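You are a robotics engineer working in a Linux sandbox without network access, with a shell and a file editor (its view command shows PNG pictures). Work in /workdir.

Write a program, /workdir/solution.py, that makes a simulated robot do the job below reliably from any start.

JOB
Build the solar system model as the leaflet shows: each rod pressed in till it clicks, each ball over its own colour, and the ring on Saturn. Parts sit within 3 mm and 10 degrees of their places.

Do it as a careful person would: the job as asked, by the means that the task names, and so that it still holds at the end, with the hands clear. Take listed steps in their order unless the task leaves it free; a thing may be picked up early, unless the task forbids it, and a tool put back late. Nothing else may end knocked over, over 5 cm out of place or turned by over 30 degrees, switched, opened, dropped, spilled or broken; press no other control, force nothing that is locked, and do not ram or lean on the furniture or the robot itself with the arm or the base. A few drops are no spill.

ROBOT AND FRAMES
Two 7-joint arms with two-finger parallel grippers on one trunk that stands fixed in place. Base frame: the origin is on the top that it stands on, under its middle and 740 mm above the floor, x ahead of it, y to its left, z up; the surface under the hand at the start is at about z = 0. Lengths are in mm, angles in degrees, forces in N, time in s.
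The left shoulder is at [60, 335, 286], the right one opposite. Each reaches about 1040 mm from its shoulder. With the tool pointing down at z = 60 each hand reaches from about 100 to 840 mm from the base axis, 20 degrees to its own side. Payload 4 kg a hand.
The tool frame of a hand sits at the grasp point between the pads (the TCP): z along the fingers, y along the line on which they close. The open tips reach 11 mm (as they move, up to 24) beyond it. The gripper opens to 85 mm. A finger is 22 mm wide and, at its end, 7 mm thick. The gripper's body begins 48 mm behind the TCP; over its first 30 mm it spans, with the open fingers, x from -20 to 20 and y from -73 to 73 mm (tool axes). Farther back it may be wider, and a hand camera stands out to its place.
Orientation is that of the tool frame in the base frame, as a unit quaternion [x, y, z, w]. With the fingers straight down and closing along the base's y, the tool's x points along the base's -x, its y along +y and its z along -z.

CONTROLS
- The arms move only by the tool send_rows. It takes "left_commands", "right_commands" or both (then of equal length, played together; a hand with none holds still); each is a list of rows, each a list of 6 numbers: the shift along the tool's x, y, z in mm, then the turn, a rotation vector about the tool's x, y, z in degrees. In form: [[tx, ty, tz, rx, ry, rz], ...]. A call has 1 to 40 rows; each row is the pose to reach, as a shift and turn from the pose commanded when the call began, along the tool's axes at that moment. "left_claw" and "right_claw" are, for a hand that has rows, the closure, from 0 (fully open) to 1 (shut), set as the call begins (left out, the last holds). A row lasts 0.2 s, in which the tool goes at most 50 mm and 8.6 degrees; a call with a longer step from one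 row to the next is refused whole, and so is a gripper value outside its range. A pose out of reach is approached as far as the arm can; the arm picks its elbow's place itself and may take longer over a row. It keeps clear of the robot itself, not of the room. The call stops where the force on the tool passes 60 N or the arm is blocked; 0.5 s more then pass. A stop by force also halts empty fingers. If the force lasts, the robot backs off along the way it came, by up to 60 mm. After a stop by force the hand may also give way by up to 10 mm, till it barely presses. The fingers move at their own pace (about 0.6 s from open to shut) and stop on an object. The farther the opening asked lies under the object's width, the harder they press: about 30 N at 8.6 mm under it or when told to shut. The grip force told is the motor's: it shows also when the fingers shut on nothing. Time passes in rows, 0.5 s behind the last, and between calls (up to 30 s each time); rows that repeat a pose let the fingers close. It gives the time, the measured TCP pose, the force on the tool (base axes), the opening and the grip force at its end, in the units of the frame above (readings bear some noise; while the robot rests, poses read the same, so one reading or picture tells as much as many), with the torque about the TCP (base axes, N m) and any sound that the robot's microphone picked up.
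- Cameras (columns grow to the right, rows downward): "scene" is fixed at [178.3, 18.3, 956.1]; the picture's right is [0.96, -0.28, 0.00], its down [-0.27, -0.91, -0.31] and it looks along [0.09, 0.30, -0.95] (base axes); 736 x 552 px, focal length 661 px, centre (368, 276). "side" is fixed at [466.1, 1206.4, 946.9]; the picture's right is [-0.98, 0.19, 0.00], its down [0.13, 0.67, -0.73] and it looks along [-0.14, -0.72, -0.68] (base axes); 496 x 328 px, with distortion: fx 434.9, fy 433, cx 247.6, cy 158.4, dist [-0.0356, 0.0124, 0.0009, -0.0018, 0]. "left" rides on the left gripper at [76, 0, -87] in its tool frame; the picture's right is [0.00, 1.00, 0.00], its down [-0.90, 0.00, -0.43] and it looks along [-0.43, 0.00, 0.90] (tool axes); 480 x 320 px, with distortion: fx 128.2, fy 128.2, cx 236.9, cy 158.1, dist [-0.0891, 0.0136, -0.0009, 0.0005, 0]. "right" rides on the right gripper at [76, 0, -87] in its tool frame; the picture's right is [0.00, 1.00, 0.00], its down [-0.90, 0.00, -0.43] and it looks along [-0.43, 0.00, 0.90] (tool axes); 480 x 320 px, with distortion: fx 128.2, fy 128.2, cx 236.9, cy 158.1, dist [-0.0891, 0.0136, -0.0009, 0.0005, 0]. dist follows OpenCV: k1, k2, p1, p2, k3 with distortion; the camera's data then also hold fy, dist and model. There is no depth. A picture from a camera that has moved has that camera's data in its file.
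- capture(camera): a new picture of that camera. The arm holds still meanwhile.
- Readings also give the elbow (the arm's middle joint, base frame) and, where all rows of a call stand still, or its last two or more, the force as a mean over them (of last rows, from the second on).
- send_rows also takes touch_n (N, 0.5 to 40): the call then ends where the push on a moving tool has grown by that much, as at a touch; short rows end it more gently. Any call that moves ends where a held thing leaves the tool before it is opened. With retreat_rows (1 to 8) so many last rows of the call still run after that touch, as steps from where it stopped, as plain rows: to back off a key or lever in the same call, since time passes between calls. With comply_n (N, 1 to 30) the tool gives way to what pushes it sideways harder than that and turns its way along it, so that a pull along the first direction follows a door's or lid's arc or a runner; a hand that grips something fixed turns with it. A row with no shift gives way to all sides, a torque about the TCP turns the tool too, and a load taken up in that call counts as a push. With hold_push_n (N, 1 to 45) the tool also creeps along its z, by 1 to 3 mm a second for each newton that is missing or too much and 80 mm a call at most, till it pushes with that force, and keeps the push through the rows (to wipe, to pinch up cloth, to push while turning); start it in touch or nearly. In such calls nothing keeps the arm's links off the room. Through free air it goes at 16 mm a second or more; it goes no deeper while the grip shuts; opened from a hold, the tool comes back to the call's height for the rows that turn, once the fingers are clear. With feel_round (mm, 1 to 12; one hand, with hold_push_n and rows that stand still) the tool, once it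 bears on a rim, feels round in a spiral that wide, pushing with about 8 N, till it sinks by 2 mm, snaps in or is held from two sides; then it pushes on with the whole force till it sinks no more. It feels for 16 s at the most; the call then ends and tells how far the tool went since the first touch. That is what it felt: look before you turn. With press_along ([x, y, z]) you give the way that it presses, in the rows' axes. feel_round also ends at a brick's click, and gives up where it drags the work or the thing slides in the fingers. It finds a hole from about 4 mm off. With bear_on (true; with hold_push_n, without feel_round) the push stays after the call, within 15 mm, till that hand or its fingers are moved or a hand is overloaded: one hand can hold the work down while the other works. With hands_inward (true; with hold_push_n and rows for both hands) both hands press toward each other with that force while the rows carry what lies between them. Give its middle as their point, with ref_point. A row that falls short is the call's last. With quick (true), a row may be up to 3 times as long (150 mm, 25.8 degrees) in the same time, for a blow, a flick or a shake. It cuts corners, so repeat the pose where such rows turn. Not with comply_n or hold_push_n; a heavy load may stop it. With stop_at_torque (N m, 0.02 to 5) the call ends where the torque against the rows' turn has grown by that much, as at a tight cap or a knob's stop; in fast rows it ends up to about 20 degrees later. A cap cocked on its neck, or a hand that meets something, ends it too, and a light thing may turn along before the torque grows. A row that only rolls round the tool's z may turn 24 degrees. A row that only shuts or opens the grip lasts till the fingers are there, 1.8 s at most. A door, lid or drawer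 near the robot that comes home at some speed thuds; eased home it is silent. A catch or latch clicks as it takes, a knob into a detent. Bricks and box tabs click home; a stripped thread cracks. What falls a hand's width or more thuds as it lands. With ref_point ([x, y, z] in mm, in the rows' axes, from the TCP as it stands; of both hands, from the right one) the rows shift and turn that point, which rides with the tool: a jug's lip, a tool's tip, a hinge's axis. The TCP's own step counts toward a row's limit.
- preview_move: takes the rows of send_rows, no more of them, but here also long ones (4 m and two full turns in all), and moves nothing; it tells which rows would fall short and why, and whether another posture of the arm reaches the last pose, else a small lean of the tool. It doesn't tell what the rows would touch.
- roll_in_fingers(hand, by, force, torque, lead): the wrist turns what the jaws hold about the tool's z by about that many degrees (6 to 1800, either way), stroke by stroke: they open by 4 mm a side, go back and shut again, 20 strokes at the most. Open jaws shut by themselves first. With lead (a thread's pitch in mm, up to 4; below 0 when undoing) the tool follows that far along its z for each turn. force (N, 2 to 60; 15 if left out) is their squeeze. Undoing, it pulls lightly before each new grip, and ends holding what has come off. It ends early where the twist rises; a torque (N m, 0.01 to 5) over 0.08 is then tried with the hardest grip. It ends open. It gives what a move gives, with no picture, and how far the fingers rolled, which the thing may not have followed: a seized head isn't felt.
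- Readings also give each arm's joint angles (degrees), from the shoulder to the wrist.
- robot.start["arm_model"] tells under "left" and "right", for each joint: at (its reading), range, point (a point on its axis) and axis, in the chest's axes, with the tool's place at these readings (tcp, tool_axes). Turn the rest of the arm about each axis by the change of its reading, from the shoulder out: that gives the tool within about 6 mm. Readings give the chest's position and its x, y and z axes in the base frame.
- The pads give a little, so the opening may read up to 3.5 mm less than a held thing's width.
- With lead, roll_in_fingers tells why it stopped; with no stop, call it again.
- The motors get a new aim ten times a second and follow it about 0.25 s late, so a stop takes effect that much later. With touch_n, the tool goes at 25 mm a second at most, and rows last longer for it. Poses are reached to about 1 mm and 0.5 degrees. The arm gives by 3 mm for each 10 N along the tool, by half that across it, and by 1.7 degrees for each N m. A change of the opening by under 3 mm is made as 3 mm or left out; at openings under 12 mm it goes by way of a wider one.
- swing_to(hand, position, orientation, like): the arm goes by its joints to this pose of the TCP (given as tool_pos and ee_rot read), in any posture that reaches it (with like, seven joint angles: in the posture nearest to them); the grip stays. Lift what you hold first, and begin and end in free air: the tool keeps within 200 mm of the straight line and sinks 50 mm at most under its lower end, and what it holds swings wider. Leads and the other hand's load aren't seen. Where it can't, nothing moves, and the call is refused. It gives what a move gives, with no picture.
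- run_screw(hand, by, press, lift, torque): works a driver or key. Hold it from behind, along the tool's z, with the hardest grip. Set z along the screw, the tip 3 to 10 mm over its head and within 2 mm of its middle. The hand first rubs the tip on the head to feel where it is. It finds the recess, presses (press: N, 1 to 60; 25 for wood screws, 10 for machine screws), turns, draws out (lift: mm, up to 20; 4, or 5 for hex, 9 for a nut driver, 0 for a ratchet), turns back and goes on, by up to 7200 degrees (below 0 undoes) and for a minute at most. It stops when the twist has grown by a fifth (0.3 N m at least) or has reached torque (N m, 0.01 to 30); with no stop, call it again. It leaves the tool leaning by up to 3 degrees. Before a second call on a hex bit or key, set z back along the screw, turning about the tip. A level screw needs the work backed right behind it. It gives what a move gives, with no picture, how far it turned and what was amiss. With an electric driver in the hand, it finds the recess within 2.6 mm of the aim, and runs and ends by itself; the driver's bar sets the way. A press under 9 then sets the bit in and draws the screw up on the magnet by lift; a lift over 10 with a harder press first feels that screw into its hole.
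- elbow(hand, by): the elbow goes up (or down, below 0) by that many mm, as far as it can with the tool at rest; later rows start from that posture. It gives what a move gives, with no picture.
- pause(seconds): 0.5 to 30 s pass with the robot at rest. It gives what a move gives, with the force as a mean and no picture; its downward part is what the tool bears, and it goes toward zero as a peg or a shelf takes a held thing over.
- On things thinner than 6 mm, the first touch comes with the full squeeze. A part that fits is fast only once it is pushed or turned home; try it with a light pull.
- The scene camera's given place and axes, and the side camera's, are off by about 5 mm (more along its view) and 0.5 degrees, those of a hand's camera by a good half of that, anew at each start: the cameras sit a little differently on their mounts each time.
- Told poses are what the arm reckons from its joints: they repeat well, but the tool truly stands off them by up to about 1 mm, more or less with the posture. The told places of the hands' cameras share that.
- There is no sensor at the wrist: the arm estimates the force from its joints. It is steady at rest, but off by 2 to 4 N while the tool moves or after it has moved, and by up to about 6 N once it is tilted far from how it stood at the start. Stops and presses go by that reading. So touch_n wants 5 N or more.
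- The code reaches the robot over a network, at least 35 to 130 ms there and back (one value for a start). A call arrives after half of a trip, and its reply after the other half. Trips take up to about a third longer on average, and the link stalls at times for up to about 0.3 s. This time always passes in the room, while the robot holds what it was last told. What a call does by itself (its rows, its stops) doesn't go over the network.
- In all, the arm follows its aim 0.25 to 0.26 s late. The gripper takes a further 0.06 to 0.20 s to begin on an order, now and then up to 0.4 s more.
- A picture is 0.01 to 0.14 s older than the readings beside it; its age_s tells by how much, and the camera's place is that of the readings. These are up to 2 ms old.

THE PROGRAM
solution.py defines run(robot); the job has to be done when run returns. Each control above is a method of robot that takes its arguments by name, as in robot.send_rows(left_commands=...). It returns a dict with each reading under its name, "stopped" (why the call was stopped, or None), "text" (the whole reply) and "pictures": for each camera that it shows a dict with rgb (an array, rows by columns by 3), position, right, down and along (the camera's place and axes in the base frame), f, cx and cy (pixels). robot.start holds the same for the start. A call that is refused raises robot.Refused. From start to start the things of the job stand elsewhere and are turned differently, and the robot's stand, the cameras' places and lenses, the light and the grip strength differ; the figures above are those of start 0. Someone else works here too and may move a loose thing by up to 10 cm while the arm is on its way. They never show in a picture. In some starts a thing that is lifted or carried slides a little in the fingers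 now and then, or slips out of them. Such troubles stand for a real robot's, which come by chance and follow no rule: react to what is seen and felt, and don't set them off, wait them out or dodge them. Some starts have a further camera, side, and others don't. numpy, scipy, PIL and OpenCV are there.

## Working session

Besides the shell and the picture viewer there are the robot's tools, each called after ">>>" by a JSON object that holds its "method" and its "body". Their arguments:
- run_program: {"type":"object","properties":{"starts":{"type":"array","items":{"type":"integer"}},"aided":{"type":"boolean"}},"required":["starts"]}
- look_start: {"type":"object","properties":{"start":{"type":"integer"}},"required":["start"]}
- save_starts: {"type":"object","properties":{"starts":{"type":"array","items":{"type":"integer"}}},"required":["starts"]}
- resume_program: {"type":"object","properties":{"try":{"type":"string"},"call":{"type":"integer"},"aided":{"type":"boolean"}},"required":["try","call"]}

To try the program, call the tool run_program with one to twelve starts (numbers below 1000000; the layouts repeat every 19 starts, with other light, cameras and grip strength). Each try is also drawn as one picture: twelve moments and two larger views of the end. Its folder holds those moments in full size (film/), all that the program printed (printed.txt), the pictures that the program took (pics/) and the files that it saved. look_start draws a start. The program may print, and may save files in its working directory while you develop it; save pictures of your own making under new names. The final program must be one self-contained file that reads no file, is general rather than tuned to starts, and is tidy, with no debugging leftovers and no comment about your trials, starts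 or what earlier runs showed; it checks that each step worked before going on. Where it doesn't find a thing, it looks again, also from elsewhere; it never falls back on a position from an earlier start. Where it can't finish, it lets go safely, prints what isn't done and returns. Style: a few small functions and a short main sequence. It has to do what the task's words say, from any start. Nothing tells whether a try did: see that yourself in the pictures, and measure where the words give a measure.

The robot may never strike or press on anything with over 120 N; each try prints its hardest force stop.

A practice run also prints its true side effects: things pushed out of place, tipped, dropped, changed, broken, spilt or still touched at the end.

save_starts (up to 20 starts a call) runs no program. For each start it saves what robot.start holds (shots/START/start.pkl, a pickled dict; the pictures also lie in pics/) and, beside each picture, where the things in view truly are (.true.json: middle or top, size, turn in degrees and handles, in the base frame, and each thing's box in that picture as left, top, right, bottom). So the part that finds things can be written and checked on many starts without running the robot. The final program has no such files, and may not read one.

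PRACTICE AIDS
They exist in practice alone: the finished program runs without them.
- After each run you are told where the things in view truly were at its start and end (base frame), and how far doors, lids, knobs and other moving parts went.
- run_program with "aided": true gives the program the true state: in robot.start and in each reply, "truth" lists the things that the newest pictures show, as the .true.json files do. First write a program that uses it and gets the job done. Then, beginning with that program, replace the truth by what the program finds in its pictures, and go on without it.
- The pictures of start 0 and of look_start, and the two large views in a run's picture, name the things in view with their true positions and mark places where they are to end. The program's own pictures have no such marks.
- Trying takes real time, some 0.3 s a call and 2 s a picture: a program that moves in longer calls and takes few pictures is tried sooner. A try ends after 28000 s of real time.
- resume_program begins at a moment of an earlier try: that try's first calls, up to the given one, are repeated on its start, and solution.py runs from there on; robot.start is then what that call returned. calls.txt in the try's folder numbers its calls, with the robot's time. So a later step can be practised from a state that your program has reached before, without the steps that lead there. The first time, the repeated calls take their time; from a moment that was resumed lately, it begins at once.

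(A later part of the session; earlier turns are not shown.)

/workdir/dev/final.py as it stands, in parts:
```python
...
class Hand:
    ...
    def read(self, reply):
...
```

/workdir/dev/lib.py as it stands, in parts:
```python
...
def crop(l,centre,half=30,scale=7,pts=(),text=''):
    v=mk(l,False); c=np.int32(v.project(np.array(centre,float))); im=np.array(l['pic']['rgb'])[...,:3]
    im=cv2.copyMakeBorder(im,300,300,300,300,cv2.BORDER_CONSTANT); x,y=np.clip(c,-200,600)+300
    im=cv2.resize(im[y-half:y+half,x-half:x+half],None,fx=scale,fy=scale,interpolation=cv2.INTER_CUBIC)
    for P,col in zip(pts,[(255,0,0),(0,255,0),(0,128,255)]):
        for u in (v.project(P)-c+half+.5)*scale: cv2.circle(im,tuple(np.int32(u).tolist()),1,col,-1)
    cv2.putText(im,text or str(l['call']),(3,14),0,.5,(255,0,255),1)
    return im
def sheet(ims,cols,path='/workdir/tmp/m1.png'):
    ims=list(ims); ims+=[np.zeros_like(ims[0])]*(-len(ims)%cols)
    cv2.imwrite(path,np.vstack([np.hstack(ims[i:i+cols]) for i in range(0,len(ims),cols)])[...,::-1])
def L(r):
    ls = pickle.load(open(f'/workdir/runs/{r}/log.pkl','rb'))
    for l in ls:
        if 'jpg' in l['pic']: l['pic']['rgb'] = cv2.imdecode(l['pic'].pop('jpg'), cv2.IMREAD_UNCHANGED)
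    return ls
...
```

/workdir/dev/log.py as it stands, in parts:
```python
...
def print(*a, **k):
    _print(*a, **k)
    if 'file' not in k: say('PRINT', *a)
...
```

```bash
cd /workdir && sed -n 401,800p dev/p4_job.py
```

```text
        view.hide(others[np.linalg.norm(others[:, :3] - view.eye, axis=1) < np.linalg.norm(part.pos - view.eye)])
    left_at = part.pos
    locate(bench, part, views, 50)
    if isinstance(part, Ball):
        way, darkness = spot_hole(views, part)
        rolled = Rotation.from_rotvec(np.cross(UP, part.pos - left_at) / (part.width / 2)).apply(part.axis)
        if darkness > 0.27:
            part.axis, part.lost = -way, False
        elif part.lost:  # the hole is underneath; if the ball has been turned, it was so before as well
            part.axis = unit(part.axis + UP)
        else:  # reckon from how the ball was set down and has rolled
            part.axis = rolled if -0.3 < rolled[2] < 0.95 else UP


def reach_down(bench, hand, part, pose):
    """Comes down to a pose at the part, feeling for anything in the way."""
    hand.travel(pose + 45 * RISE, bench.crowd(part.pos))
    hand.push(pose[:3] + 4 * UP - hand.pose[:3], step=4, touch_n=8)
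    if hand.stopped:
        tips = [(0, side * (hand.opening / 2 + 4), tip(hand.opening) + 4) for side in (-1, 1)]
        bench.felt = np.r_[bench.felt[-2:], np.insert(hand.pos + tips @ hand.axes.T, 3, 3, 1)]
        part.pos = None if part.strayed else part.pos
        raise Setback("the fingers met something on the way down")
    hand.move(pose, step=2)


def pushed(part, shift):
    """The part as it would lie after a push; a rod that is pushed nearly lengthwise is guided into line."""
    moved, along = copy.copy(part), unit(shift) @ part.axis
    moved.pos = part.pos + shift
    if part.lying and abs(along) > 0.8:
        moved.axis = unit(part.axis + along * shift / 25)
    return moved


def poses_behind(bench, part, way):
    """Poses from which shut fingertips, going this way, meet the part: a rod at its end, unless it is to roll."""
    along = way @ part.axis
    contact = part.pos - np.sign(along) * part.foot * part.axis * (part.lying and abs(along) > 0.8)
    run_up = (13 + part.width / 2) * way
    behind = contact - run_up
    behind[2] = bench.floor(np.array([behind, part.pos])).max() + 2.5
    points = behind + np.outer((0, -4, 4, -7, 7, -10.5, 10.5) if part.lying else [0], np.cross(UP, way))
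    points[:, 2] = np.minimum(points[:, 2], part.pos[2] - 1.5)
    poses = np.concatenate([poses_at(p, tip(0) * UP, range(-45, 46, 15), bearing(way) + YAWS[::12]) for p in points])
    poses[:, 2] += 11 * np.abs(np.sin(np.radians(poses[:, 4])))
    return poses[clearance(poses[:, :3] + run_up, tool_axes(poses), 0, np.r_[contact, 0][None]) < part.width / 8]


def nudges(bench, part, hand, way):
    """The pushes that move the part this way: cost, hand, pose behind the part, and shift."""
    spheres, poses = bench.crowd(part.pos, part), poses_behind(bench, part, way)
    cost = hand.rate(poses, 0, np.r_[spheres, part.spheres()], 8) if len(poses) else np.zeros(0)
    extra = np.abs(poses[:, 4]) / 20 + np.arange(len(poses)) / 60 + 2 * max(way[:2] @ TABLE_EDGES[0, :2], 0)
    for length in range(15, 130, 15):
        poses, extra, cost = poses[cost < 8], extra[cost < 8], cost[cost < 8]
        body = pushed(part, length * way).spheres()
        room = (np.linalg.norm(body[:, None, :3] - spheres[:, :3], axis=-1) - spheres[:, 3]).min() - body[0, 3]
        if not len(poses) or room < -2 - length / 6 or not on_table(part.pos + length * way[None], 20):
            return
        cost = np.maximum(cost, hand.rate(poses + np.r_[(length + 5) * way, 0, 0], 0, spheres, 8))
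        best = np.where(cost < 8, cost + extra, np.inf)
        if np.isfinite(best.min()):
            yield best.min() + length / 80 - min(room, 25) / 8, hand, poses[best.argmin()], length * way


def nudge(bench, part):
    """Pushes a part that lies where no hand can grip it to where one can, or at least to where there is more room."""
    def frees(option):
        moved = pushed(stuck, option[3])
        moved.pos = np.minimum(moved.pos, bench.resting(moved, moved.pos[None])[0])
        return bench.floor(moved.pos[None]) < moved.pos[2] and plan_turn(bench, moved, hands)

    stuck, hands = copy.copy(part), list(bench.hands.values())
    ways = heading(bearing(part.axis) + np.add.outer((0, 180), ROD_NUDGES).ravel() if part.lying else YAWS[::4])
    ways = [way for way in ways if outside(part.pos + 60 * way, part.nudged)]
    options = sorted((o for hand in hands for way in ways for o in nudges(bench, part, hand, way)), key=lambda o: o[0])
    part.pos = None
    if not options or stuck.pos[2] > bench.floor(stuck.pos[None]) + part.width / 2 + 12:
        raise Setback("no hand can get at it")
    _, hand, pose, shift = next(filter(frees, options[:30]), options[0])
    part.pos, part.nudged = stuck.pos, [*part.nudged[-4:], (*(stuck.pos + 60 * unit(shift))[:2], 7)]
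    bench.use(hand).grip(0)
    reach_down(bench, hand, part, pose)
    part.pos, bench.felt = None, bench.felt[:0]
    hand.push(shift + 5 * unit(shift), step=4, touch_n=10)
    hand.push(-4 * unit(shift), step=4)
    hand.rise(45)


def take(bench, hand, part, grasp, final_tilt):
    """Grips the part, notes how it sits in the hand, and lifts it."""
    reach_down(bench, hand, part, grasp)
    hand.grip(0)
    if not 0.75 * part.width < hand.opening < part.width + 2:
        part.miss(part.pos)
        raise Setback("the fingers did not close on it")
    if isinstance(part, Rod):
        if part.nest is None and part.upright and abs(part.pos[2] - part.foot - RACK_FLOOR) < 3:
            bench.note_nest(part)
        if part.lost and part.axis @ hand.axes[:, 2] > 0:
            part.axis = -part.axis
    hand.load = Load(part, hand, final_tilt)
    for each in bench.hands.values():
        each.clicked = False
    part.pos, part.axis, part.strayed, part.missed_at, bench.felt = None, UP, True, [], bench.felt[:0]
    hand.push(12 * UP, step=4, touch_n=22)
    if hand.stopped:
        hand.grip(open_for(part))
        raise Setback("it does not come loose")
    hand.rise(18)


def plan_seat(bench, hand):
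    """The pose that would set the held part in its place; None if the hand cannot."""
    load, part = hand.load, hand.load.part
    others = bench.obstacles(*(other for other in bench.parts if other.planet == part.planet))
    seat, cost = best_pose(hand, poses_at(bench.goal(part), load.middle, [load.tilt]), open_for(part), others)
    can_stand = abs(load.axis[1]) < 0.1 and LOWEST_TILT - SPARE_TILT - 2 < load.tilt < HIGHEST_TILT + SPARE_TILT + 2
    return seat if cost < 8 and can_stand else None


def carry(bench, hand, part):
    """Brings the held part over its place, as the hand's camera sees that; gives the pose that would seat it."""
    checked = False
    for _ in range(5):
        goal, seat = bench.goal(part), plan_seat(bench, hand)
        if seat is None:
            raise Setback("its place is out of reach")
        bench.use(hand).convey(seat + (part.entry + 40) * RISE, bench.crowd(np.zeros(3)))
        view = hand.look()
        slid = 0 if isinstance(part, Rod) else slide(view, hand)
        view.hide([(*hand.pos + hand.axes @ hand.load.middle, part.width / 2)])
        disc = disc_in(view, bench.disc)
        if disc is not None:
            bench.set_disc(disc)
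        elif not checked:
            checked = True
            find_disc(bench)
            continue
        shift = bench.goal(part) - goal
        if np.linalg.norm(shift) < 5:
            return seat + np.r_[shift - slid, 0, 0]
    raise Setback("the disc does not stay put")


def slide(view, hand):
    """How far to the side the held part is seen from where it is thought to be."""
    part = copy.copy(hand.load.part)
    part.pos = expected = hand.pos + hand.axes @ hand.load.middle
    return (fit_part([view], part, [2, 2, 1]) > 0.4) * (part.pos - expected) * [1, 1, 0]


def next_try(part, misses):
    """Where the hole most likely is, given the places (x, y, height) at which the part was stopped."""
    holes = grid(around(np.zeros(2), 8), 0, 0.2).reshape(-1, 3)[:, :2]
    away = np.linalg.norm(holes[:, None] - misses[:, :2], axis=-1)
    tops = misses[:, 2] + np.maximum(part.funnel - away, 0)
    top = np.median(tops, 1)
    cost = 1.5 * np.log1p(((tops - top[:, None]) / 0.35) ** 2).sum(1) + np.log1p(((top - part.entry) / 0.6) ** 2)
    cost += 2 * np.log1p((holes ** 2).sum(1) / 1.5 ** 2) + 3 * np.exp(-(away / part.capture) ** 4).sum(1)
    return holes[cost.argmin()]


def lower_in(hand, part, seat):
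    """Lowers the part till it touches; where that is too early, tries again a little to one side."""
    misses, above = np.zeros((0, 3)), part.entry + 4
    hand.push(seat[:3] + above * UP - hand.pose[:3], step=4, touch_n=6)
    if hand.stopped:
        above = hand.pos[2] - seat[2] + 5
    for _ in range(14):
        aim = seat[:3] + np.r_[next_try(part, misses) if len(misses) else (0, 0), above]
        if len(misses) or hand.stopped:
            hand.push((aim[2] - hand.pose[2]) * UP, step=4)
            hand.move(aim, step=8)
        hand.push(-(above + 4) * UP, touch_n=5.5)
        if hand.stopped and 3 < hand.pos[2] - seat[2] < part.entry - 3.5:
            hand.push((seat[2] - 1 - hand.pose[2]) * UP, touch_n=9)
        if hand.pos[2] - seat[2] < min([part.entry - part.catch, *misses[-1:, 2] - 2]):
            return True
        misses = np.r_[misses, [hand.pos - seat[:3]]]
        above = max(misses[:, 2].max(), part.entry) + 3
    hand.push(40 * UP, step=8)
    return False


def press_home(bench, hand, rod):
    """Presses on the rod's top with shut fingers, harder step by step, till it clicks; tells whether it has."""
    top, spheres = bench.goal(rod) + rod.foot * UP, bench.obstacles(rod)
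    poses = poses_at(top, [0, 0, tip(0)], (0, -5, -10, -15, -20, -25))
    cost = hand.rate(poses, 0, spheres, lifts=[-15, 0, 20]) + np.abs(poses[:, 4]) / 15
    cost += np.linalg.norm(tool_axes(poses) - hand.axes, axis=(1, 2)) / 5
    pose = poses[cost.argmin()]
    hand.rise(max(pose[2] + 14 - hand.pose[2], 0), 15)
    hand.grip(0)
    hand.travel(pose + 10 * RISE, spheres)
    idle, fingers = hand.force[2], hand.axes[:, 2]
    down = unit(-UP - fingers[2] * fingers)
    hand.push(-10 * UP, step=2)
    for _ in range(12):
        if hand.clicked or hand.stopped or hand.force[2] - idle > 50 or hand.pos[2] < pose[2] - 8:
            break
        hand.push(2.5 * down, step=1.3)
    clicked = any(each.clicked for each in bench.hands.values())
    at_bottom = hand.force[2] - idle > 50 and abs(hand.pos[2] - pose[2]) < 2
    hand.push(pose[:3] + 12 * UP - hand.pose[:3], step=6)
    if not (clicked or at_bottom):
        rod.pos = None
        raise Setback("it did not go home")
    return clicked


def confirm(bench, hand, part, drop):
    """Backs off and looks whether the part, let go at drop above its place, sits there."""
    hand.rise(45, 15)
    if fit_part([hand.look()], part, [0.7, 0.7, np.clip(drop, 0.7, 3)]) < 0.3 or not bench.in_place(part):
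        part.pos = bench.goal(part)
        raise Setback("it does not seem to sit right")


def resting_places(bench, part, height):
    """Places for the part's middle, with their costs: emptied rack holes, where it stays put, and the free table."""
    spots = grid(around(bench.disc, 300), 0, 40).reshape(-1, 3)
    spots = spots[on_table(spots, 80) & (bench.floor(spots) == 0)]
    spots = spots[outside(spots, bench.crowd(spots[0])[:, [0, 1, 3]] + [0, 0, part.foot + 15])]
    nests = bench.nests()[:0] if part.lying or part is bench.ring else bench.nests()
    nests = nests[outside(nests, bench.known()[:, [0, 1, 3]] + [0, 0, part.width / 2 + 8])]
    sunk = part.entry if isinstance(part, Rod) else 0
    return [*((3, spot + height * UP) for spot in spots), *((0, nest + (height - sunk) * UP) for nest in nests)]


def regrasp_cost(hand, part, spot, ways, spheres):
    """For each direction of the part's axis, how hard it is to take it at the spot so that it can be turned up."""
    costs = []
    for tilt, turn in (LOWEST_TILT, 0), (HIGHEST_TILT, 180):
        poses = poses_at(spot, hold_for(part, part.width / 2, tilt)[0], [tilt], bearing(ways.T) + turn)
        poses[:, :3] += part.handle * ways
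        costs.append(hand.rate(poses, open_for(part), spheres, 10, [0, 45]))
    return np.min(costs, 0).clip(0, 6)


def plan_rest(bench, hand):
    """The pose for setting the held part down: at the tilt meant for that, at a smaller one, or back where it was."""
    load, part = hand.load, hand.load.part
    for tilt in np.multiply(load.resting_tilt, (1, 0.6, 0)):
        axes, options = tool_axes(np.array([0, 0, 0, 0, tilt])), []
        part.axis, fingers = axes @ load.axis, (corners(hand_boxes(part.width)[:1]) - load.middle) @ axes[2]
        for extra, spot in resting_places(bench, part, max(1 - fingers.min(), -np.min(part.underside(), 0)[2])):
            poses, spheres = poses_at(spot, load.middle, [tilt], YAWS[::2]), bench.crowd(spot)
            cost = hand.rate(poses, open_for(part), spheres, lifts=[0, 40])
            later = 0 if part.upright else regrasp_cost(hand, part, spot, tool_axes(poses) @ load.axis, spheres)
            options += zip((cost + later + extra)[cost < 6], poses[cost < 6])
        if options:
            return cheapest(options)[1]
    return load.taken_at


def put_down(bench, hand):
    """Sets the held part down gently, for a new grip."""
    load, part, pose = hand.load, hand.load.part, plan_rest(bench, hand)
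    bench.use(hand).convey(pose + 40 * RISE, bench.crowd(np.zeros(3)))
    if isinstance(part, Rod) and bench.floor((pose[:3] + hand.frame @ load.middle)[None]) > 0:
        if not lower_in(hand, part, pose):
            hand.give_up(pose, "no rack hole was felt")
    else:
        hand.push(-29 * UP, step=4, touch_n=6)
        if not hand.stopped:
            hand.push(-20 * UP, step=1, touch_n=5)
    part.pos, part.axis = hand.pos + hand.axes @ load.middle, hand.axes @ load.axis
    part.axis = UP if part.upright else part.axis
    hand.grip(open_for(part))
    bench.robot.pause(seconds=2.5)  # lets it come to rest between the fingers
    hand.rise(45)


def make_room(bench, part):
    """Sets a mounted ball aside if that lets a hand get at the part; tells whether there was such a ball."""
    hands = list(bench.hands.values())
    for ball in bench.balls:
        if ball.done and not (bench.ring.done and ball.planet == bench.ring.planet):
            ball.pos = None
            helps, ball.pos = plan_turn(bench, part, hands), bench.goal(ball)
            plan = helps and plan_direct(bench, ball, hands)
            if plan:
                ball.done = False
                bench.use(plan[0]).grip(open_for(ball))
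                take(bench, plan[0], ball, *plan[1:])
                put_down(bench, plan[0])
                return True
    return False


def let_go(bench):
    """Leaves both hands empty and clear of everything."""
    for hand in bench.hands.values():
        if hand.pos[2] < 200:
            if not hand.load:
                hand.grip(hand.opening + 8)
            hand.rise(45)
        if hand.load:
            put_down(bench, hand)
    bench.park(*bench.hands.values())


def fetch(bench, part):
    """Takes the part unless it is in its place, and gives the hand. A fallen one is turned up, if need be in goes."""
    for _ in range(5):
        if part.pos is None:
            find_disc(bench)
            search(bench, part)
        if part.strayed and (isinstance(part, Rod) or not bench.in_place(part)):
            examine(bench, part)
        plan = plan_grasp(bench, part, list(bench.hands.values()))
        if plan is not None:
            hand, grasp, _ = plan
            bench.use(hand).grip(open_for(part))
            if not part.lying:
                measure(bench, hand, part, grasp)
                plan = plan_grasp(bench, part, [hand])
            if bench.in_place(part):
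                return hand
        if plan is not None:
            take(bench, hand, part, *plan[1:])
            if plan_seat(bench, hand) is not None:
                return hand
            put_down(bench, hand)
        elif not make_room(bench, part):
            nudge(bench, part)
    raise Setback("it could not be taken upright")


def place(bench, hand, part):
    """Sets the held part in its place and lets go."""
    seat = carry(bench, hand, part)
    if not lower_in(hand, part, seat):
        if isinstance(part, Ball):  # it is to be set down turned, so that its hole shows
            part.lost, hand.load.resting_tilt = True, LOWEST_TILT if hand.load.tilt > 7 else HIGHEST_TILT
        raise Setback("it does not go in")
    hand.grip(open_for(part))
    part.pos = bench.goal(part)
    if not isinstance(part, Rod):
        confirm(bench, hand, part, hand.pos[2] - seat[2])


def install(bench, part):
    """One step of the leaflet."""
    hand = fetch(bench, part)
    if hand.load:
        place(bench, hand, part)
    if isinstance(part, Rod) and not press_home(bench, hand, part) and part.lost:
        part.axis, part.lost = -UP, False
        raise Setback("it did not click, so it is tried the other way up")
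    part.done = True


def review(bench):
    """Marks the balls and the ring as not done where the fixed camera does not see them in their places."""
    find_disc(bench)
    view = next(bench.overviews())
    for part in (*bench.balls, bench.ring):
        if part.done and likeness(view, part, grid(around(part.pos, 6), part.pos[2], 1).reshape(-1, 3)).max() < 0.3:
            part.done = False


def insist(bench, name, step, *arguments, attempts=6):
    """Does a step, and begins it anew after a setback; tells whether it worked in the end."""
    for attempt in range(attempts):
        try:
            if attempt:
                let_go(bench)
            step(bench, *arguments)
            return True
        except (Setback, bench.robot.Refused) as setback:
            print(f"{name}: {setback}")
    return False


def build(bench):
    """Installs the parts in the leaflet's order, each once those under it are there.

    One that cannot be installed has another turn after the others of its kind, which may have been in the way."""
    for part in (*bench.rods, *bench.rods, *bench.balls, *bench.balls, bench.ring):
        under = [other for other in bench.parts[:bench.parts.index(part)] if other.planet == part.planet]
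        if not part.done and all(other.done for other in under) and not insist(bench, part.name, install, part):
            insist(bench, part.name, let_go)


def run(robot):
    bench = Bench(robot)
    if insist(bench, "getting ready", get_ready):
        for _ in range(2):
            build(bench)
            insist(bench, "looking it over", review, attempts=2)
    insist(bench, "clearing the hands", let_go)
    missing = [part.name for part in bench.parts if not part.done]
    print("Not done: " + ", ".join(missing) if missing else "The model is built.")
```

```bash
cd /workdir && cp -r dev dev_bak9 && ls runs | tail -5; ls runs/040; cat dev/tr.sh; cat dev/mk.sh; cat dev/ed.py; cat dev/lib.py; cat dev/res.sh; cat dev/resume.py | head -60
```

```text
040_start244
040_start245
040_start246
040_start247
040_start248
#!/bin/sh
grep -v "disc \[\|via \|like \|ELBOW\|turn None\|ROOM F\|nudged" /workdir/runs/$1/trace.txt | awk -F'[][ ]' -v a=$2 -v b=$3 '$2>=a && $2<=b' | sed 's/array//; s/  */ /g; s/true None//' | cut -c1-${4:-150}
#!/bin/sh
cd /workdir; cat dev/p1_kit.py dev/p2_see.py dev/p3_move.py dev/p4_job.py > dev/final.py
cat dev/final.py $@ > solution.py; python3 -c "import ast;ast.parse(open('solution.py').read())"; wc -l dev/final.py
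def sub(f, a, b):
    s=open(f).read(); assert s.count(a)==1,(f,a,s.count(a)); open(f,'w').write(s.replace(a,b))
def between(f, a, b, new):
    s=open(f).read(); i=s.index(a); j=s.index(b,i); open(f,'w').write(s[:i]+new+s[j:])
P1,P2,P3,P4=('/workdir/dev/'+n for n in ('p1_kit.py','p2_see.py','p3_move.py','p4_job.py'))
import sys,pickle,json,glob,time,os
exec(''.join(open(f'/workdir/dev/{f}.py').read() for f in ('p1_kit','p2_see','p3_move','p4_job')))
np.set_printoptions(precision=1,suppress=True,linewidth=200)
def log(run): return pickle.load(open(glob.glob(f'/workdir/runs/{run:03d}_*/log.pkl')[0],'rb'))
def mk(l,blind=True):
    return View(l['pic'],l['mount'],l['pos']+corners(hand_boxes(l['opening'])[:5])@l['R'].T if blind else ())
def truth(l,name): return [t for t in l['truth'] or [] if t['name']==name]
def crop(l,centre,half=30,scale=7,pts=(),text=''):
    v=mk(l,False); c=np.int32(v.project(np.array(centre,float))); im=np.array(l['pic']['rgb'])[...,:3]
    im=cv2.copyMakeBorder(im,300,300,300,300,cv2.BORDER_CONSTANT); x,y=np.clip(c,-200,600)+300
    im=cv2.resize(im[y-half:y+half,x-half:x+half],None,fx=scale,fy=scale,interpolation=cv2.INTER_CUBIC)
    for P,col in zip(pts,[(255,0,0),(0,255,0),(0,128,255)]):
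        for u in (v.project(P)-c+half+.5)*scale: cv2.circle(im,tuple(np.int32(u).tolist()),1,col,-1)
    cv2.putText(im,text or str(l['call']),(3,14),0,.5,(255,0,255),1)
    return im
def sheet(ims,cols,path='/workdir/tmp/m1.png'):
    ims=list(ims); ims+=[np.zeros_like(ims[0])]*(-len(ims)%cols)
    cv2.imwrite(path,np.vstack([np.hstack(ims[i:i+cols]) for i in range(0,len(ims),cols)])[...,::-1])
def L(r):
    ls = pickle.load(open(f'/workdir/runs/{r}/log.pkl','rb'))
    for l in ls:
        if 'jpg' in l['pic']: l['pic']['rgb'] = cv2.imdecode(l['pic'].pop('jpg'), cv2.IMREAD_UNCHANGED)
    return ls
class R0: start=pickle.load(open('/workdir/shots/0/start.pkl','rb'))
def bench_at(l):
    b=Bench(R0); b.disc,b.rack,b.tray,b.stand=l['disc'],l['rack'],l['tray'],l['stand']
    b.leaflet=l.get('leaflet')
    for p in b.parts: p.pos,p.axis,p.done=l['parts'][p.name]
    return b,next((p for p in b.parts if p.name==l['part']),None)
def mk(l,blind=True):
    return View(l['pic'],l['mount'],l['pos']+corners(hand_boxes(l['opening'])[:5])@l['R'].T if blind and l['hand']!='scene' else ())
def pic(run, name):
    p = json.load(open(f'/workdir/runs/{run}/pics/{name}.json')); p['rgb'] = cv2.imread(f'/workdir/runs/{run}/pics/{name}.png')[..., ::-1]
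    return p
def names(run): return sorted((f.split('/')[-1][:-4] for f in glob.glob(f'/workdir/runs/{run}/pics/*.png')), key=lambda n: int(n.split('_')[0]))
def hview(b, run, n, opening=8):
    p = pic(run, n); side = n.split('_')[1]
    if side == 'scene': return View(p, b.scene_mount)
    cam = np.array([p['right'], p['down'], p['along']]); T = np.array([[0, 1, 0], [-.9, 0, -.43], [-.43, 0, .9]]); T = T / np.linalg.norm(T, axis=1)[:, None]
    R = cam.T @ T; pos = np.array(p['position']) - R @ CAMERA
    v = View(p, b.hands[side].mount, pos + corners(hand_boxes(opening)[:5]) @ R.T); v.tool = pos, R
    return v
def rebuilt(run):
    f = f'/workdir/tmp/{run}.pkl'; ns = names(run)[4:]; b = Bench(R0); sc = [n for n in ns if 'scene' in n]
    if not os.path.exists(f):
        b.set_disc(disc_in(hview(b, run, sc[0])))
        for side in b.hands:
            vs = [hview(b, run, n, 85) for n in ns[2:12] if side in n]; ds = [fit_disc(v, spot_disc(v, around(b.disc, 130))) for v in vs]
            b.hands[side].mount, d, _ = calibrate(*zip(*[(v, d) for v, d in zip(vs, ds) if d is not None])); b.set_disc(d)
        view = hview(b, run, sc[2]); seen = disc_in(view); on_top = view.eye + (seen[:3] - view.eye) * (DISC_TOP - view.eye[2]) / (seen[2] - view.eye[2])
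        b.scene_mount[:3] += view.axes @ (b.disc[:3] - on_top); view = hview(b, run, sc[3]); b.leaflet = spot_leaflet(view); find_parts(b, view)
        pickle.dump((b.disc, b.rack, b.tray, b.stand, b.leaflet, b.scene_mount, [h.mount for h in b.hands.values()], [p.pos for p in b.parts]), open(f, 'wb'))
    b.disc, b.rack, b.tray, b.stand, b.leaflet, b.scene_mount, ms, ps = pickle.load(open(f, 'rb'))
    for h, m in zip(b.hands.values(), ms): h.mount = m
    for p, x in zip(b.parts, ps): p.pos = x
    b.first_view = hview(b, run, sc[3]); b.first_view.hide(b.known())
    return b
def installed(b, parts):
    for p in parts:
        if isinstance(p, Rod): p.nest = np.r_[p.pos[:2], RACK_TOP]
        p.pos, p.done, p.strayed = b.goal(p), True, True
def after(run, n, k): ns = names(run); return ns[ns.index(n) + 1:][:k]
#!/bin/sh
# res.sh RUN CALL "part name" x y
cd /workdir; python3 dev/resume.py $1 $2 >/dev/null
cat > dev/x_t7.py <<F

def _run(robot):
    b = restore(robot)
    p = next(p for p in b.parts if p.name == "$3"); p.pos, p.last_known = None, np.array([$4, $5, 50.])
    DEV['cap'] = 600
    insist(b, p.name, install, p)
    insist(b, "clearing", let_go)
    print('done', p.done)
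F
sh dev/mk.sh dev/log.py dev/x_res.py dev/x_t7.py
# usage: resume.py RUN CALL [names of parts to do, in order] -> dev/x_res.py
import sys, base64
exec(open('/workdir/dev/lib.py').read())
run, call, order = sys.argv[1], int(sys.argv[2]), sys.argv[3:]
ls = [l for l in L(run) if l['call'] <= call]
for r, c in zip(order[::2], order[1::2]): ls += [l for l in L(r) if l['call'] <= int(c)]
last = ls[-1]
first = [l for l in ls if l['hand'] == 'scene' and l['part'] is None][-1]
after = next(l for l in ls if l['part'])
mounts = last.get('mounts') or {h: next((l['mount'] for l in ls[::-1] if l['hand'] == h), np.zeros(6)) for h in ('left', 'right')}
def pp(v): return (v[0], v[1], v[2]) if len(v) == 3 else (v[0], UP, v[1])
pic = dict(first['pic']); png = base64.b64encode(cv2.imencode('.png', np.array(pic.pop('rgb')))[1]).decode()
def lit(x):
    if isinstance(x, np.ndarray): return f'np.array({x.tolist()})'
    if isinstance(x, dict): return '{' + ', '.join(f'{k!r}: {lit(v)}' for k, v in x.items()) + '}'
    if isinstance(x, (tuple, list)): return '[' + ', '.join(map(lit, x)) + ']'
    return repr(x.item() if isinstance(x, np.generic) else x)
S = dict(nests=last["nests"], leaflet=last["leaflet"], disc=last['disc'], rack=last['rack'], tray=last['tray'], stand=last['stand'], scene_mount=first['mount'], mounts=mounts, pic=pic,
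         parts={k: pp(v) for k, v in last['parts'].items()}, first={k: pp(v) for k, v in after['parts'].items()})
open('/workdir/dev/x_res.py', 'w').write(f'''
S = {lit(S)}
PNG = {png!r}
def restore(robot):
    import base64
    b = Bench(robot)
    b.disc, b.rack, b.tray, b.stand, b.scene_mount = (S[k] for k in ('disc', 'rack', 'tray', 'stand', 'scene_mount'))
    for k, h in b.hands.items(): h.mount = S['mounts'][k]
    b.first_view = View(dict(S['pic'], rgb=cv2.imdecode(np.frombuffer(base64.b64decode(PNG), np.uint8), cv2.IMREAD_UNCHANGED)), b.scene_mount)
    b.leaflet = spot_leaflet(b.first_view)
    for p in b.parts: p.pos, p.axis, p.done = S['first'][p.name]
    b.first_view.hide(b.known())
    for p in b.parts: p.pos, p.axis, p.done = S['parts'][p.name]
    for r, n in zip(b.rods, S["nests"]): r.nest = n
    for r in b.rods:
        if r.nest is not None: q = Rod(r.planet); q.pos = r.nest; b.note_nest(q)
    
    return b
''')
print({k: (v[0] if v[0] is None else v[0].round().tolist(), v[2]) for k, v in S['parts'].items()})ls: cannot access 'runs/040': No such file or directory
```

```bash
cd /workdir && cat dev/log.py; cat dev/x_slip.py; cat dev/x_t8.py; cat dev/x_t6.py; df -h /workdir | tail -1
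```

```text
# ======================= development logging (not part of the final program)
import pickle, time, traceback, functools
np.set_printoptions(precision=1, suppress=True, linewidth=200)
DEV = dict(t=0, truth=None, n=0, views=[], bench=None, part=None, calls=0, score=0, stage=None)
_out = open('trace.txt', 'w')
def say(*a): print(f"[{DEV['calls']} {DEV['t']:.0f}]", *a, flush=True, file=_out)
_print = print
def print(*a, **k):
    _print(*a, **k)
    if 'file' not in k: say('PRINT', *a)
def true_of(part, near=None):
    T = DEV['truth'] or []
    key = 'planet ring' if part.name == 'ring' else {'white': 'short rod', 'grey': 'medium rod', 'black': 'long rod'}[part.name.split()[0]] if isinstance(part, Rod) else part.name
    c = [t for t in T if t['name'] == key]
    near = part.pos if near is None else near
    if not c or near is None: return None
    t = min(c, key=lambda t: np.linalg.norm(np.array(t['centre']) - near))
    return (np.array(t['centre']) - near, t['tilt']) if np.linalg.norm(np.array(t['centre']) - near) < 40 or not isinstance(part, Rod) else None
def record(cam, h=None):
    b = DEV['bench']
    DEV['views'].append(dict(call=DEV['calls'], hand=cam, pos=h and h.pos, R=h and h.axes, opening=h and h.opening, mount=(h.mount if h else b.scene_mount).copy(), pic=DEV['pic'], truth=DEV['truth'],
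        part=DEV['part'] and DEV['part'].name, stage=DEV.get('stage'), disc=b.disc, rack=b.rack, tray=b.tray, stand=b.stand, hold=h and h.load and (h.load.middle, h.load.tilt), parts={p.name: (p.pos, p.axis, p.done) for p in b.parts}, mounts={k: x.mount.copy() for k, x in b.hands.items()}, scene_mount=b.scene_mount.copy(), nests=[r.nest for r in b.rods], leaflet=b.leaflet))
class Spy:
    def __init__(s, robot): s.r = robot; s.start = robot.start; s.Refused = robot.Refused
    def __getattr__(s, name):
        def call(**kw):
            if DEV['calls'] >= DEV.get('cap', 1500): raise RuntimeError('call cap')
            r = getattr(s.r, name)(**kw); DEV['calls'] += 1
            DEV['t'] = r.get('t', DEV['t'])
            if name == 'elbow': say('   ELBOW', kw, r[kw['hand'] + '_joint angles'])
            if name == 'capture':
                DEV['truth'] = r.get('truth'); DEV['pic'] = {k: v for k, v in r['pictures'][kw['camera']].items() if k != 'rgb'}; DEV['pic']['jpg'] = cv2.imencode('.jpg', np.array(r['pictures'][kw['camera']]['rgb']), [cv2.IMWRITE_JPEG_QUALITY, 98, cv2.IMWRITE_JPEG_SAMPLING_FACTOR, cv2.IMWRITE_JPEG_SAMPLING_FACTOR_444])[1]
                if kw['camera'] == 'scene': record('scene')
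            extra = [l for l in r['text'].split('\n') if l and not l.startswith(('left_', 'right_', 'chest', 't:', 'left joints', 'right joints', 'truth', 'stops so far')) and 'force on the tool changed' not in l]
            if extra and name != 'capture': say('   !', ' | '.join(e[:160] for e in extra))
            return r
        return call
def wrap(owner, name, after, before=None):
    f = owner[name] if isinstance(owner, dict) else getattr(owner, name)
    def g(*a, **k):
        if before: before(*a, **k)
        r = f(*a, **k); after(r, *a, **k); return r
    owner.__setitem__(name, g) if isinstance(owner, dict) else setattr(owner, name, g)
G = globals()
nop = lambda *a, **k: None
wrap(Hand, 'look', lambda v, h: record(h.side, h))
wrap(Bench, '__init__', lambda r, b, *a: DEV.update(bench=b))
def stage(name): return lambda *a, **k: DEV.update(stage=name)
wrap(G, 'calibrate', lambda r, *a: say('calib', np.round(r[0], 2).tolist(), r[1], f'{r[2]:.2f}', len(a[0])))
wrap(G, 'spot', lambda r, b, v, p, *a, **k: (DEV.update(score=r), DEV['stage'] == 'search' and say(f'   search {r:.2f}', p.pos, p.axis.round(2).tolist(), true_of(p))))
wrap(G, 'fit_part', lambda r, v, p, *a: say(f'   fit {len(v)}v score {DEV["score"]:.2f} sup {r:.2f}', p.pos, '' if p.upright else p.axis.round(2).tolist(), 'moved', p.pos - DEV['rough'], 'true', true_of(p)), lambda v, p, *a: DEV.update(rough=p.pos.copy()))
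wrap(G, 'fit_disc', lambda r, v, rough, *a, **k: DEV.get('stage') in ('carry', 'install') and say('   disc', None if r is None else (r[:4] - rough[:4]).round(1)))
wrap(G, 'get_ready', lambda r, b: say('ready', b.scene_mount[:3], b.leaflet, {p.name[:3]: true_of(p) and true_of(p)[0][:2].round().tolist() for p in b.parts[8:]}))
wrap(G, 'install', nop, lambda b, p: (DEV.update(part=p, stage='install'), say('==', p.name)))
wrap(G, 'spot_hole', lambda r, v, p: say(f'   hole {len(v)}v dark {r[1]:.2f} tilt {np.degrees(np.arccos(-r[0][2])):.0f}', (-r[0]).round(2).tolist(), 'believed', p.axis.round(2).tolist(), 'true', true_of(p)))
wrap(G, 'plan_turn', lambda r, *a: say('   turn', *(['None'] if r is None else (r[0].side, r[1], r[2].round()))))
wrap(G, 'reach_down', nop, lambda b, h, p, pose: DEV['stage'] == 'nudge' and say('   from', h.side, pose, np.round(p.nudged[-1])))
wrap(G, 'make_room', lambda r, *a: say('   ROOM', r))
wrap(G, 'nudge', lambda r, *a: say('   nudged'), lambda b, p: (say('   NUDGE', p.pos, p.axis), DEV.update(stage='nudge')))
wrap(G, 'put_down', lambda r, b, h: say('   put', h.pose, DEV['part'].pos, DEV['part'].axis.round(2).tolist()))
for _n in ('examine', 'measure', 'search', 'confirm', 'let_go', 'put_down'): wrap(G, _n, nop, stage(_n))
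wrap(G, 'take', lambda r, b, h, *a: say('   took', h.side, h.pose, 'open', h.opening, 'hold', h.load.middle, f'{h.load.tilt:.1f}'), stage('take'))
wrap(G, 'carry', lambda r, *a: say('   seat', r), stage('carry'))
def _push(r, h, shift, *a, **k):
    if DEV.get('stage') == 'lower' and 'touch_n' in k and (h.stopped or k.get('step') != 4):
        d = h.pos - DEV['seat'][:3]; DEV['hops'].append(f"({d[0]:.1f},{d[1]:.1f}){d[2]:.1f}{'' if h.stopped else 'n'}")
    if DEV.get('stage') == 'press': DEV['hops'].append(f"{h.pos[2] - DEV['seat'][2]:.1f}/{h.force[2]:.0f}")
wrap(Hand, 'push', _push)
wrap(G, 'lower_in', nop, lambda h, p, s, *a: DEV.update(stage='lower', hops=[], seat=s))
_li = lower_in
def lower_in(*a):
    try: return _li(*a)
    finally: say('   hops', *DEV['hops']); DEV['stage'] = 'after'
_ph = press_home
def press_home(b, h, rod):
    DEV.update(stage='press', hops=[], seat=b.goal(rod) + (rod.foot + tip(0)) * UP)
    try: return _ph(b, h, rod)
    finally: say('   press', h.pose[3:], *DEV['hops']); DEV['stage'] = 'after'
wrap(G, 'review', lambda r, b: say('review', [p.name for p in b.parts if not p.done]), lambda b: DEV.update(stage='review'))
wrap(G, 'likeness', lambda r, v, p, c: DEV['stage'] == 'review' and say('   like', p.name, f'{r.max():.2f}'))
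wrap(Hand, 'route', lambda r, h, g, s, ra: len(r) > 2 and say("   via" + " REFUSED" * ra, h.side, *r))
wrap(Hand, 'travel', nop, lambda h, g, *a, **k: h.load and say('   LOADED SWING', h.side, h.pose, g))
_run = run
def run(robot):
    t0 = time.time()
    try: _run(Spy(robot))
    except RuntimeError as e: print(e)
    except Exception: print(traceback.format_exc()[-900:])
    finally:
        pickle.dump(DEV['views'], open('log.pkl', 'wb')); print('end', f'{time.time() - t0:.0f} s real, cpu {time.process_time():.0f}')

RNG = {}
_carry = carry
def carry(bench, hand, part):
    rng = RNG.setdefault('r', np.random.default_rng(int(abs(bench.robot.start['left_tool_pos'][0]) * 10) + SEED))
    if RNG.setdefault(part.name, 0) == 0 and WANT(part) and rng.random() < CHANCE:
        goal, sp = plan_seat(bench, hand) + (part.entry + 40) * RISE, bench.crowd(np.zeros(3))
        cost, road = cheapest(hand.skim(road, goal, sp) for road in roads(hand.pose, goal))
        n = rng.integers(1, len(road) - 5)
        for k, poses in enumerate([*np.array_split(road[:n], 1 + n // 28), road[n:n + 5]]):
            extra = {}
            if k > n // 28: hand.load, extra = None, {f'{hand.side}_claw': max(0.0, 1 - open_for(part) / 85)}
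            hand.send(np.c_[(poses[:, :3] - hand.pose[:3]) @ hand.frame, Rotation.from_matrix(hand.frame.T @ tool_axes(poses)).as_rotvec(degrees=True)], **extra)
            hand.pose, hand.frame = poses[-1], tool_axes(poses[-1])
        RNG[part.name] = 1
        say('DROP', part.name, road[n])
        raise Setback('practice drop')
    RNG[part.name] = 1
    return _carry(bench, hand, part)

SEED, CHANCE, WANT = 21, 0.4, lambda p: True
DEV['cap'] = 1500
def _run(robot):
    b = Bench(robot)
    insist(b, "getting ready", get_ready)
    for part in (*b.rods, *b.rods):
        if not part.done and not insist(b, part.name, install, part, attempts=5): insist(b, part.name, let_go)
    insist(b, "clearing", let_go)
    print('not done', [p.name for p in b.rods if not p.done])

SEED, CHANCE, WANT = 12, 0.2, lambda p: True
DEV['cap'] = 1500
/dev/vda        252G  3.5G   78G   5% /
```

```bash
cd /workdir && grep -h "other arm" runs/0[34]*/trace.txt | sed 's/^\[[0-9 ]*\]//' | cut -c1-220 | sort | uniq -c | sort -rn | head -12; grep -n "other arm" runs/040_start243/trace.txt | head -2 | cut -c1-60; grep -n "other arm" runs/*start235/trace.txt | head -2| cut -c1-80
```

```text
     82     ! left hand out of reach, approached as far as the arm can: row 1 (row 1: the arm would meet the other arm; short by 9.0 mm and 0.0 degrees)
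      2     ! left hand out of reach, approached as far as the arm can: row 1 (row 1: the arm would meet the other arm; short by 30.0 mm and 0.0 degrees)
      2     ! left hand out of reach, approached as far as the arm can: row 1 (row 1: the arm would meet the other arm; short by 20.0 mm and 0.0 degrees)
      1     ! left hand out of reach, approached as far as the arm can: row 5 (row 5: the arm would meet the other arm; short by 7.0 mm and 0.0 degrees)
      1     ! left hand out of reach, approached as far as the arm can: row 16 (row 16: the arm would meet the other arm; short by 8.0 mm and 8.0 degrees)
      1     ! left hand out of reach, approached as far as the arm can: row 1 (row 1: the arm would meet the other arm; short by 4.0 mm and 0.0 degrees)
198:[1053 2365]    ! left hand out of reach, approached as f
200:[1054 2366]    ! left hand out of reach, approached as f
128:[626 1336]    ! left hand out of reach, approached as far as the arm can: ro
129:[627 1337]    ! left hand out of reach, approached as far as the arm can: ro
```

```bash
cd /workdir && dev/tr.sh 040_start241 840 1150 170 | grep -v "search\|hops\|seat" | head -70
```

```text
[846 1785] took left [530.7 537.6 115.6 22.5 0. ] open 8.1 hold [-0.2 -0. 28.5] -0.1
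[848 1793] DROP black rod of sun [456.3 476.9 127.6 22.5 0. ]
[848 1793] PRINT black rod of sun: practice drop
[851 1799] == black rod of sun
[873 1852] fit 4v score 0.50 sup 0.53 [426.5 460.2 13.9] [-0.66, 0.73, 0.15] moved [ 0.5 0.7 -0.1] true (([ 1.5, 1.8, -9.9]), 90)
[873 1852] NUDGE [426.5 460.2 13.9] [-0.7 0.7 0.1]
[873 1852] turn left [466.1 424. 27.5 135.9 4. ] 4.0
[874 1861] from left [367.3 512.1 28.8 142.2 -30. ] [474. 423. 7.]
[905 1932] fit 4v score 0.34 sup 0.52 [429.2 460.1 15.5] [-0.64, 0.72, 0.26] moved [ 0.2 -0.4 1.5] true (([ -1.2, 1.9, -11.5]), 90)
[905 1932] PRINT black rod of sun: it is not where it was thought to be
[908 1944] == black rod of sun
[932 2004] fit 4v score 0.67 sup 0.87 [517.2 467.1 26.2] [-0.98, 0.21, 0.07] moved [-2.3 0.1 2. ] 
[932 2004] turn left [548.3 460.5 51.2 348. -38. ] 52.0
[938 2018] PRINT black rod of sun: the fingers did not close on it
[941 2025] == black rod of sun
[965 2077] fit 4v score 0.36 sup 0.50 [427.8 461.5 15.3] [-0.64, 0.75, 0.17] moved [ 1.3 -0.5 1.3] true (([ 0.2, 0.5, -11.3]), 90)
[965 2077] PRINT black rod of sun: it is not where it was thought to be
[968 2091] == black rod of sun
[993 2150] fit 4v score 0.67 sup 0.88 [516.3 462.7 26. ] [-0.97, 0.21, 0.07] moved [-3.2 0.7 1.9] 
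[993 2150] turn left [547.4 455.9 51.2 347.6 -38. ] 52.0
[999 2164] PRINT black rod of sun: the fingers did not close on it
[1002 2171] == black rod of saturn
[1026 2231] fit 4v score 0.61 sup 0.73 [515. 457.9 25.4] [-0.99, 0.15, 0.08] moved [-0. -0.1 1.2] 
[1026 2231] turn left [546.4 453.2 51.2 351.4 -38. ] 52.0
[1032 2246] PRINT black rod of saturn: the fingers did not close on it
[1035 2252] == black rod of saturn
[1059 2308] fit 4v score 0.59 sup 0.86 [510.5 454.8 24. ] [-0.99, 0.06, 0.08] moved [-1.5 1.3 1.1] 
[1059 2308] turn left [542.2 452.9 51.2 356.6 -38. ] 52.0
[1065 2322] PRINT black rod of saturn: the fingers did not close on it
[1068 2329] == black rod of saturn
[1093 2409] fit 4v score 0.60 sup 0.93 [513.1 454.7 23.6] [0.99, -0.06, -0.12] moved [ 0.1 -0.3 0.7] 
[1093 2409] turn left [544.8 452.8 51.2 -3.5 -38. ] 52.0
[1099 2422] PRINT black rod of saturn: the fingers did not close on it
[1102 2429] == black rod of saturn
[1126 2511] fit 4v score 0.57 sup 0.91 [513.1 454.8 23.6] [0.99, -0.06, -0.12] moved [-1.4 -0.2 0.7] 
[1126 2511] turn left [544.8 453. 51.2 -3.3 -38. ] 52.0
[1132 2524] PRINT black rod of saturn: the fingers did not close on it
[1135 2531] == black rod of saturn
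```

```bash
cd /workdir && sed -n 190,203p runs/040_start243/trace.txt | cut -c1-200; sed -n 122,132p runs/*start235/trace.txt | cut -c1-200; cat > tmp/a.py <<'E'
exec(open('/workdir/dev/lib.py').read())
ls=L('040_start241')
sel=[l for l in ls if 851<l['call']<=873 and l['hand']!='scene'][-6:]
ims=[crop(l,[428,462,4],60,3) for l in sel]
sel=[l for l in ls if 908<l['call']<=932 and l['hand']!='scene'][-6:]
ims+=[crop(l,[517,467,26],60,3) for l in sel]
sheet(ims,4); print(sel[-1]['disc'],sel[-1]['rack'],sel[-1]['tray'],sel[-1]['stand'])
E
python3 tmp/a.py
```

```text
[1027 2307]    turn left [340.9 273.6  97.4 337.5 -38. ] 52.0
[1040 2328]    fit 3v score 0.75 sup 0.92 [322.3 281.3  73.7]  moved [ 1.7 -0.8 -1.3] true None
[1040 2328]    turn left [342.5 275.9 111.1 345.  -38. ] 52.0
[1048 2340]    took left [342.5 275.9 141.1 345.  -38. ] open 8.1 hold [ 6.7 -0.  42.4] 141.9
[1048 2340]    LOADED SWING left [342.5 275.9 141.1 345.  -38. ] [243.5 -51.1  65.   60.   52. ]
[1049 2348]    LOADED SWING left [342.6 276.  201.7 -14.9 -38.1] [243.5 -51.1  65.   60.   52. ]
[1049 2348]    via REFUSED left [342.6 276.  301.7 -14.9 -38.1] [273.2  47.1 130.  -14.9 -38.1] [243.5 -51.1  65.   60.   52. ]
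[1051 2354] PRINT black rod of sun: the left hand did not get there (it found no way there; nothing moved)
[1053 2365]    ! left hand out of reach, approached as far as the arm can: row 16 (row 16: the arm would meet the other arm; short by 8.0 mm and 8.0 degrees)
[1053 2365] PRINT black rod of sun: the left hand did not get there (out of reach)
[1054 2366]    ! left hand out of reach, approached as far as the arm can: row 1 (row 1: the arm would meet the other arm; short by 9.0 mm and 0.0 degrees)
[1055 2368]    ! left hand out of reach, approached as far as the arm can: row 5 (row 5: the arm would meet the other arm; short by 7.0 mm and 0.0 degrees)
[1055 2368] PRINT black rod of sun: the left hand did not get there (out of reach)
[1056 2369]    ! left hand out of reach, approached as far as the arm can: row 1 (row 1: the arm would meet the other arm; short by 9.0 mm and 0.0 degrees)
[621 1318]    via REFUSED left [-146.3 -157.6  129.6   -0.1  -35.6] [-122.1 -145.4  130.    -0.1  -35.6] [ -65.7 -117.    52.5    0.   -36. ]
[622 1322]    via left [-121.7 -144.8  160.    -0.1  -35.7] [ -82.4 -227.4  130.   337.5  -36. ] [ -68.4 -130.5   52.5  337.5  -36. ]
[623 1325]    via REFUSED left [-122.1 -145.3  159.7   -0.1  -35.6] [ -82.1 -227.6  130.   337.5  -36. ] [ -68.4 -130.5   52.5  337.5  -36. ]
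[623 1325]    via REFUSED left [-122.1 -145.3  159.7   -0.1  -35.6] [-115.7 -235.8  130.    -0.1  -35.6] [ -83.4 -147.5   52.5  300.   -36. ]
[624 1331]    via REFUSED left [-115.2 -236.4  130.    -0.1  -35.6] [ -19.9 -237.5  130.   135.    30. ] [ -79.8 -138.2   56.   135.    30. ]
[624 1331] PRINT black rod of saturn: it is not where it was thought to be
[626 1336]    ! left hand out of reach, approached as far as the arm can: row 1 (row 1: the arm would meet the other arm; short by 4.0 mm and 0.0 degrees)
[627 1337]    ! left hand out of reach, approached as far as the arm can: row 1 (row 1: the arm would meet the other arm; short by 9.0 mm and 0.0 degrees)
[627 1337] PRINT black rod of saturn: the left hand did not get there (out of reach)
[629 1340]    ! left hand out of reach, approached as far as the arm can: row 1 (row 1: the arm would meet the other arm; short by 9.0 mm and 0.0 degrees)
[630 1341]    ! left hand out of reach, approached as far as the arm can: row 1 (row 1: the arm would meet the other arm; short by 9.0 mm and 0.0 degrees)
[324.8 369.9  24.  226.5] [452.9 544.7   6.  315. ] [105.  147.5  12.  135. ] [562.5 432.5  16.5]
```

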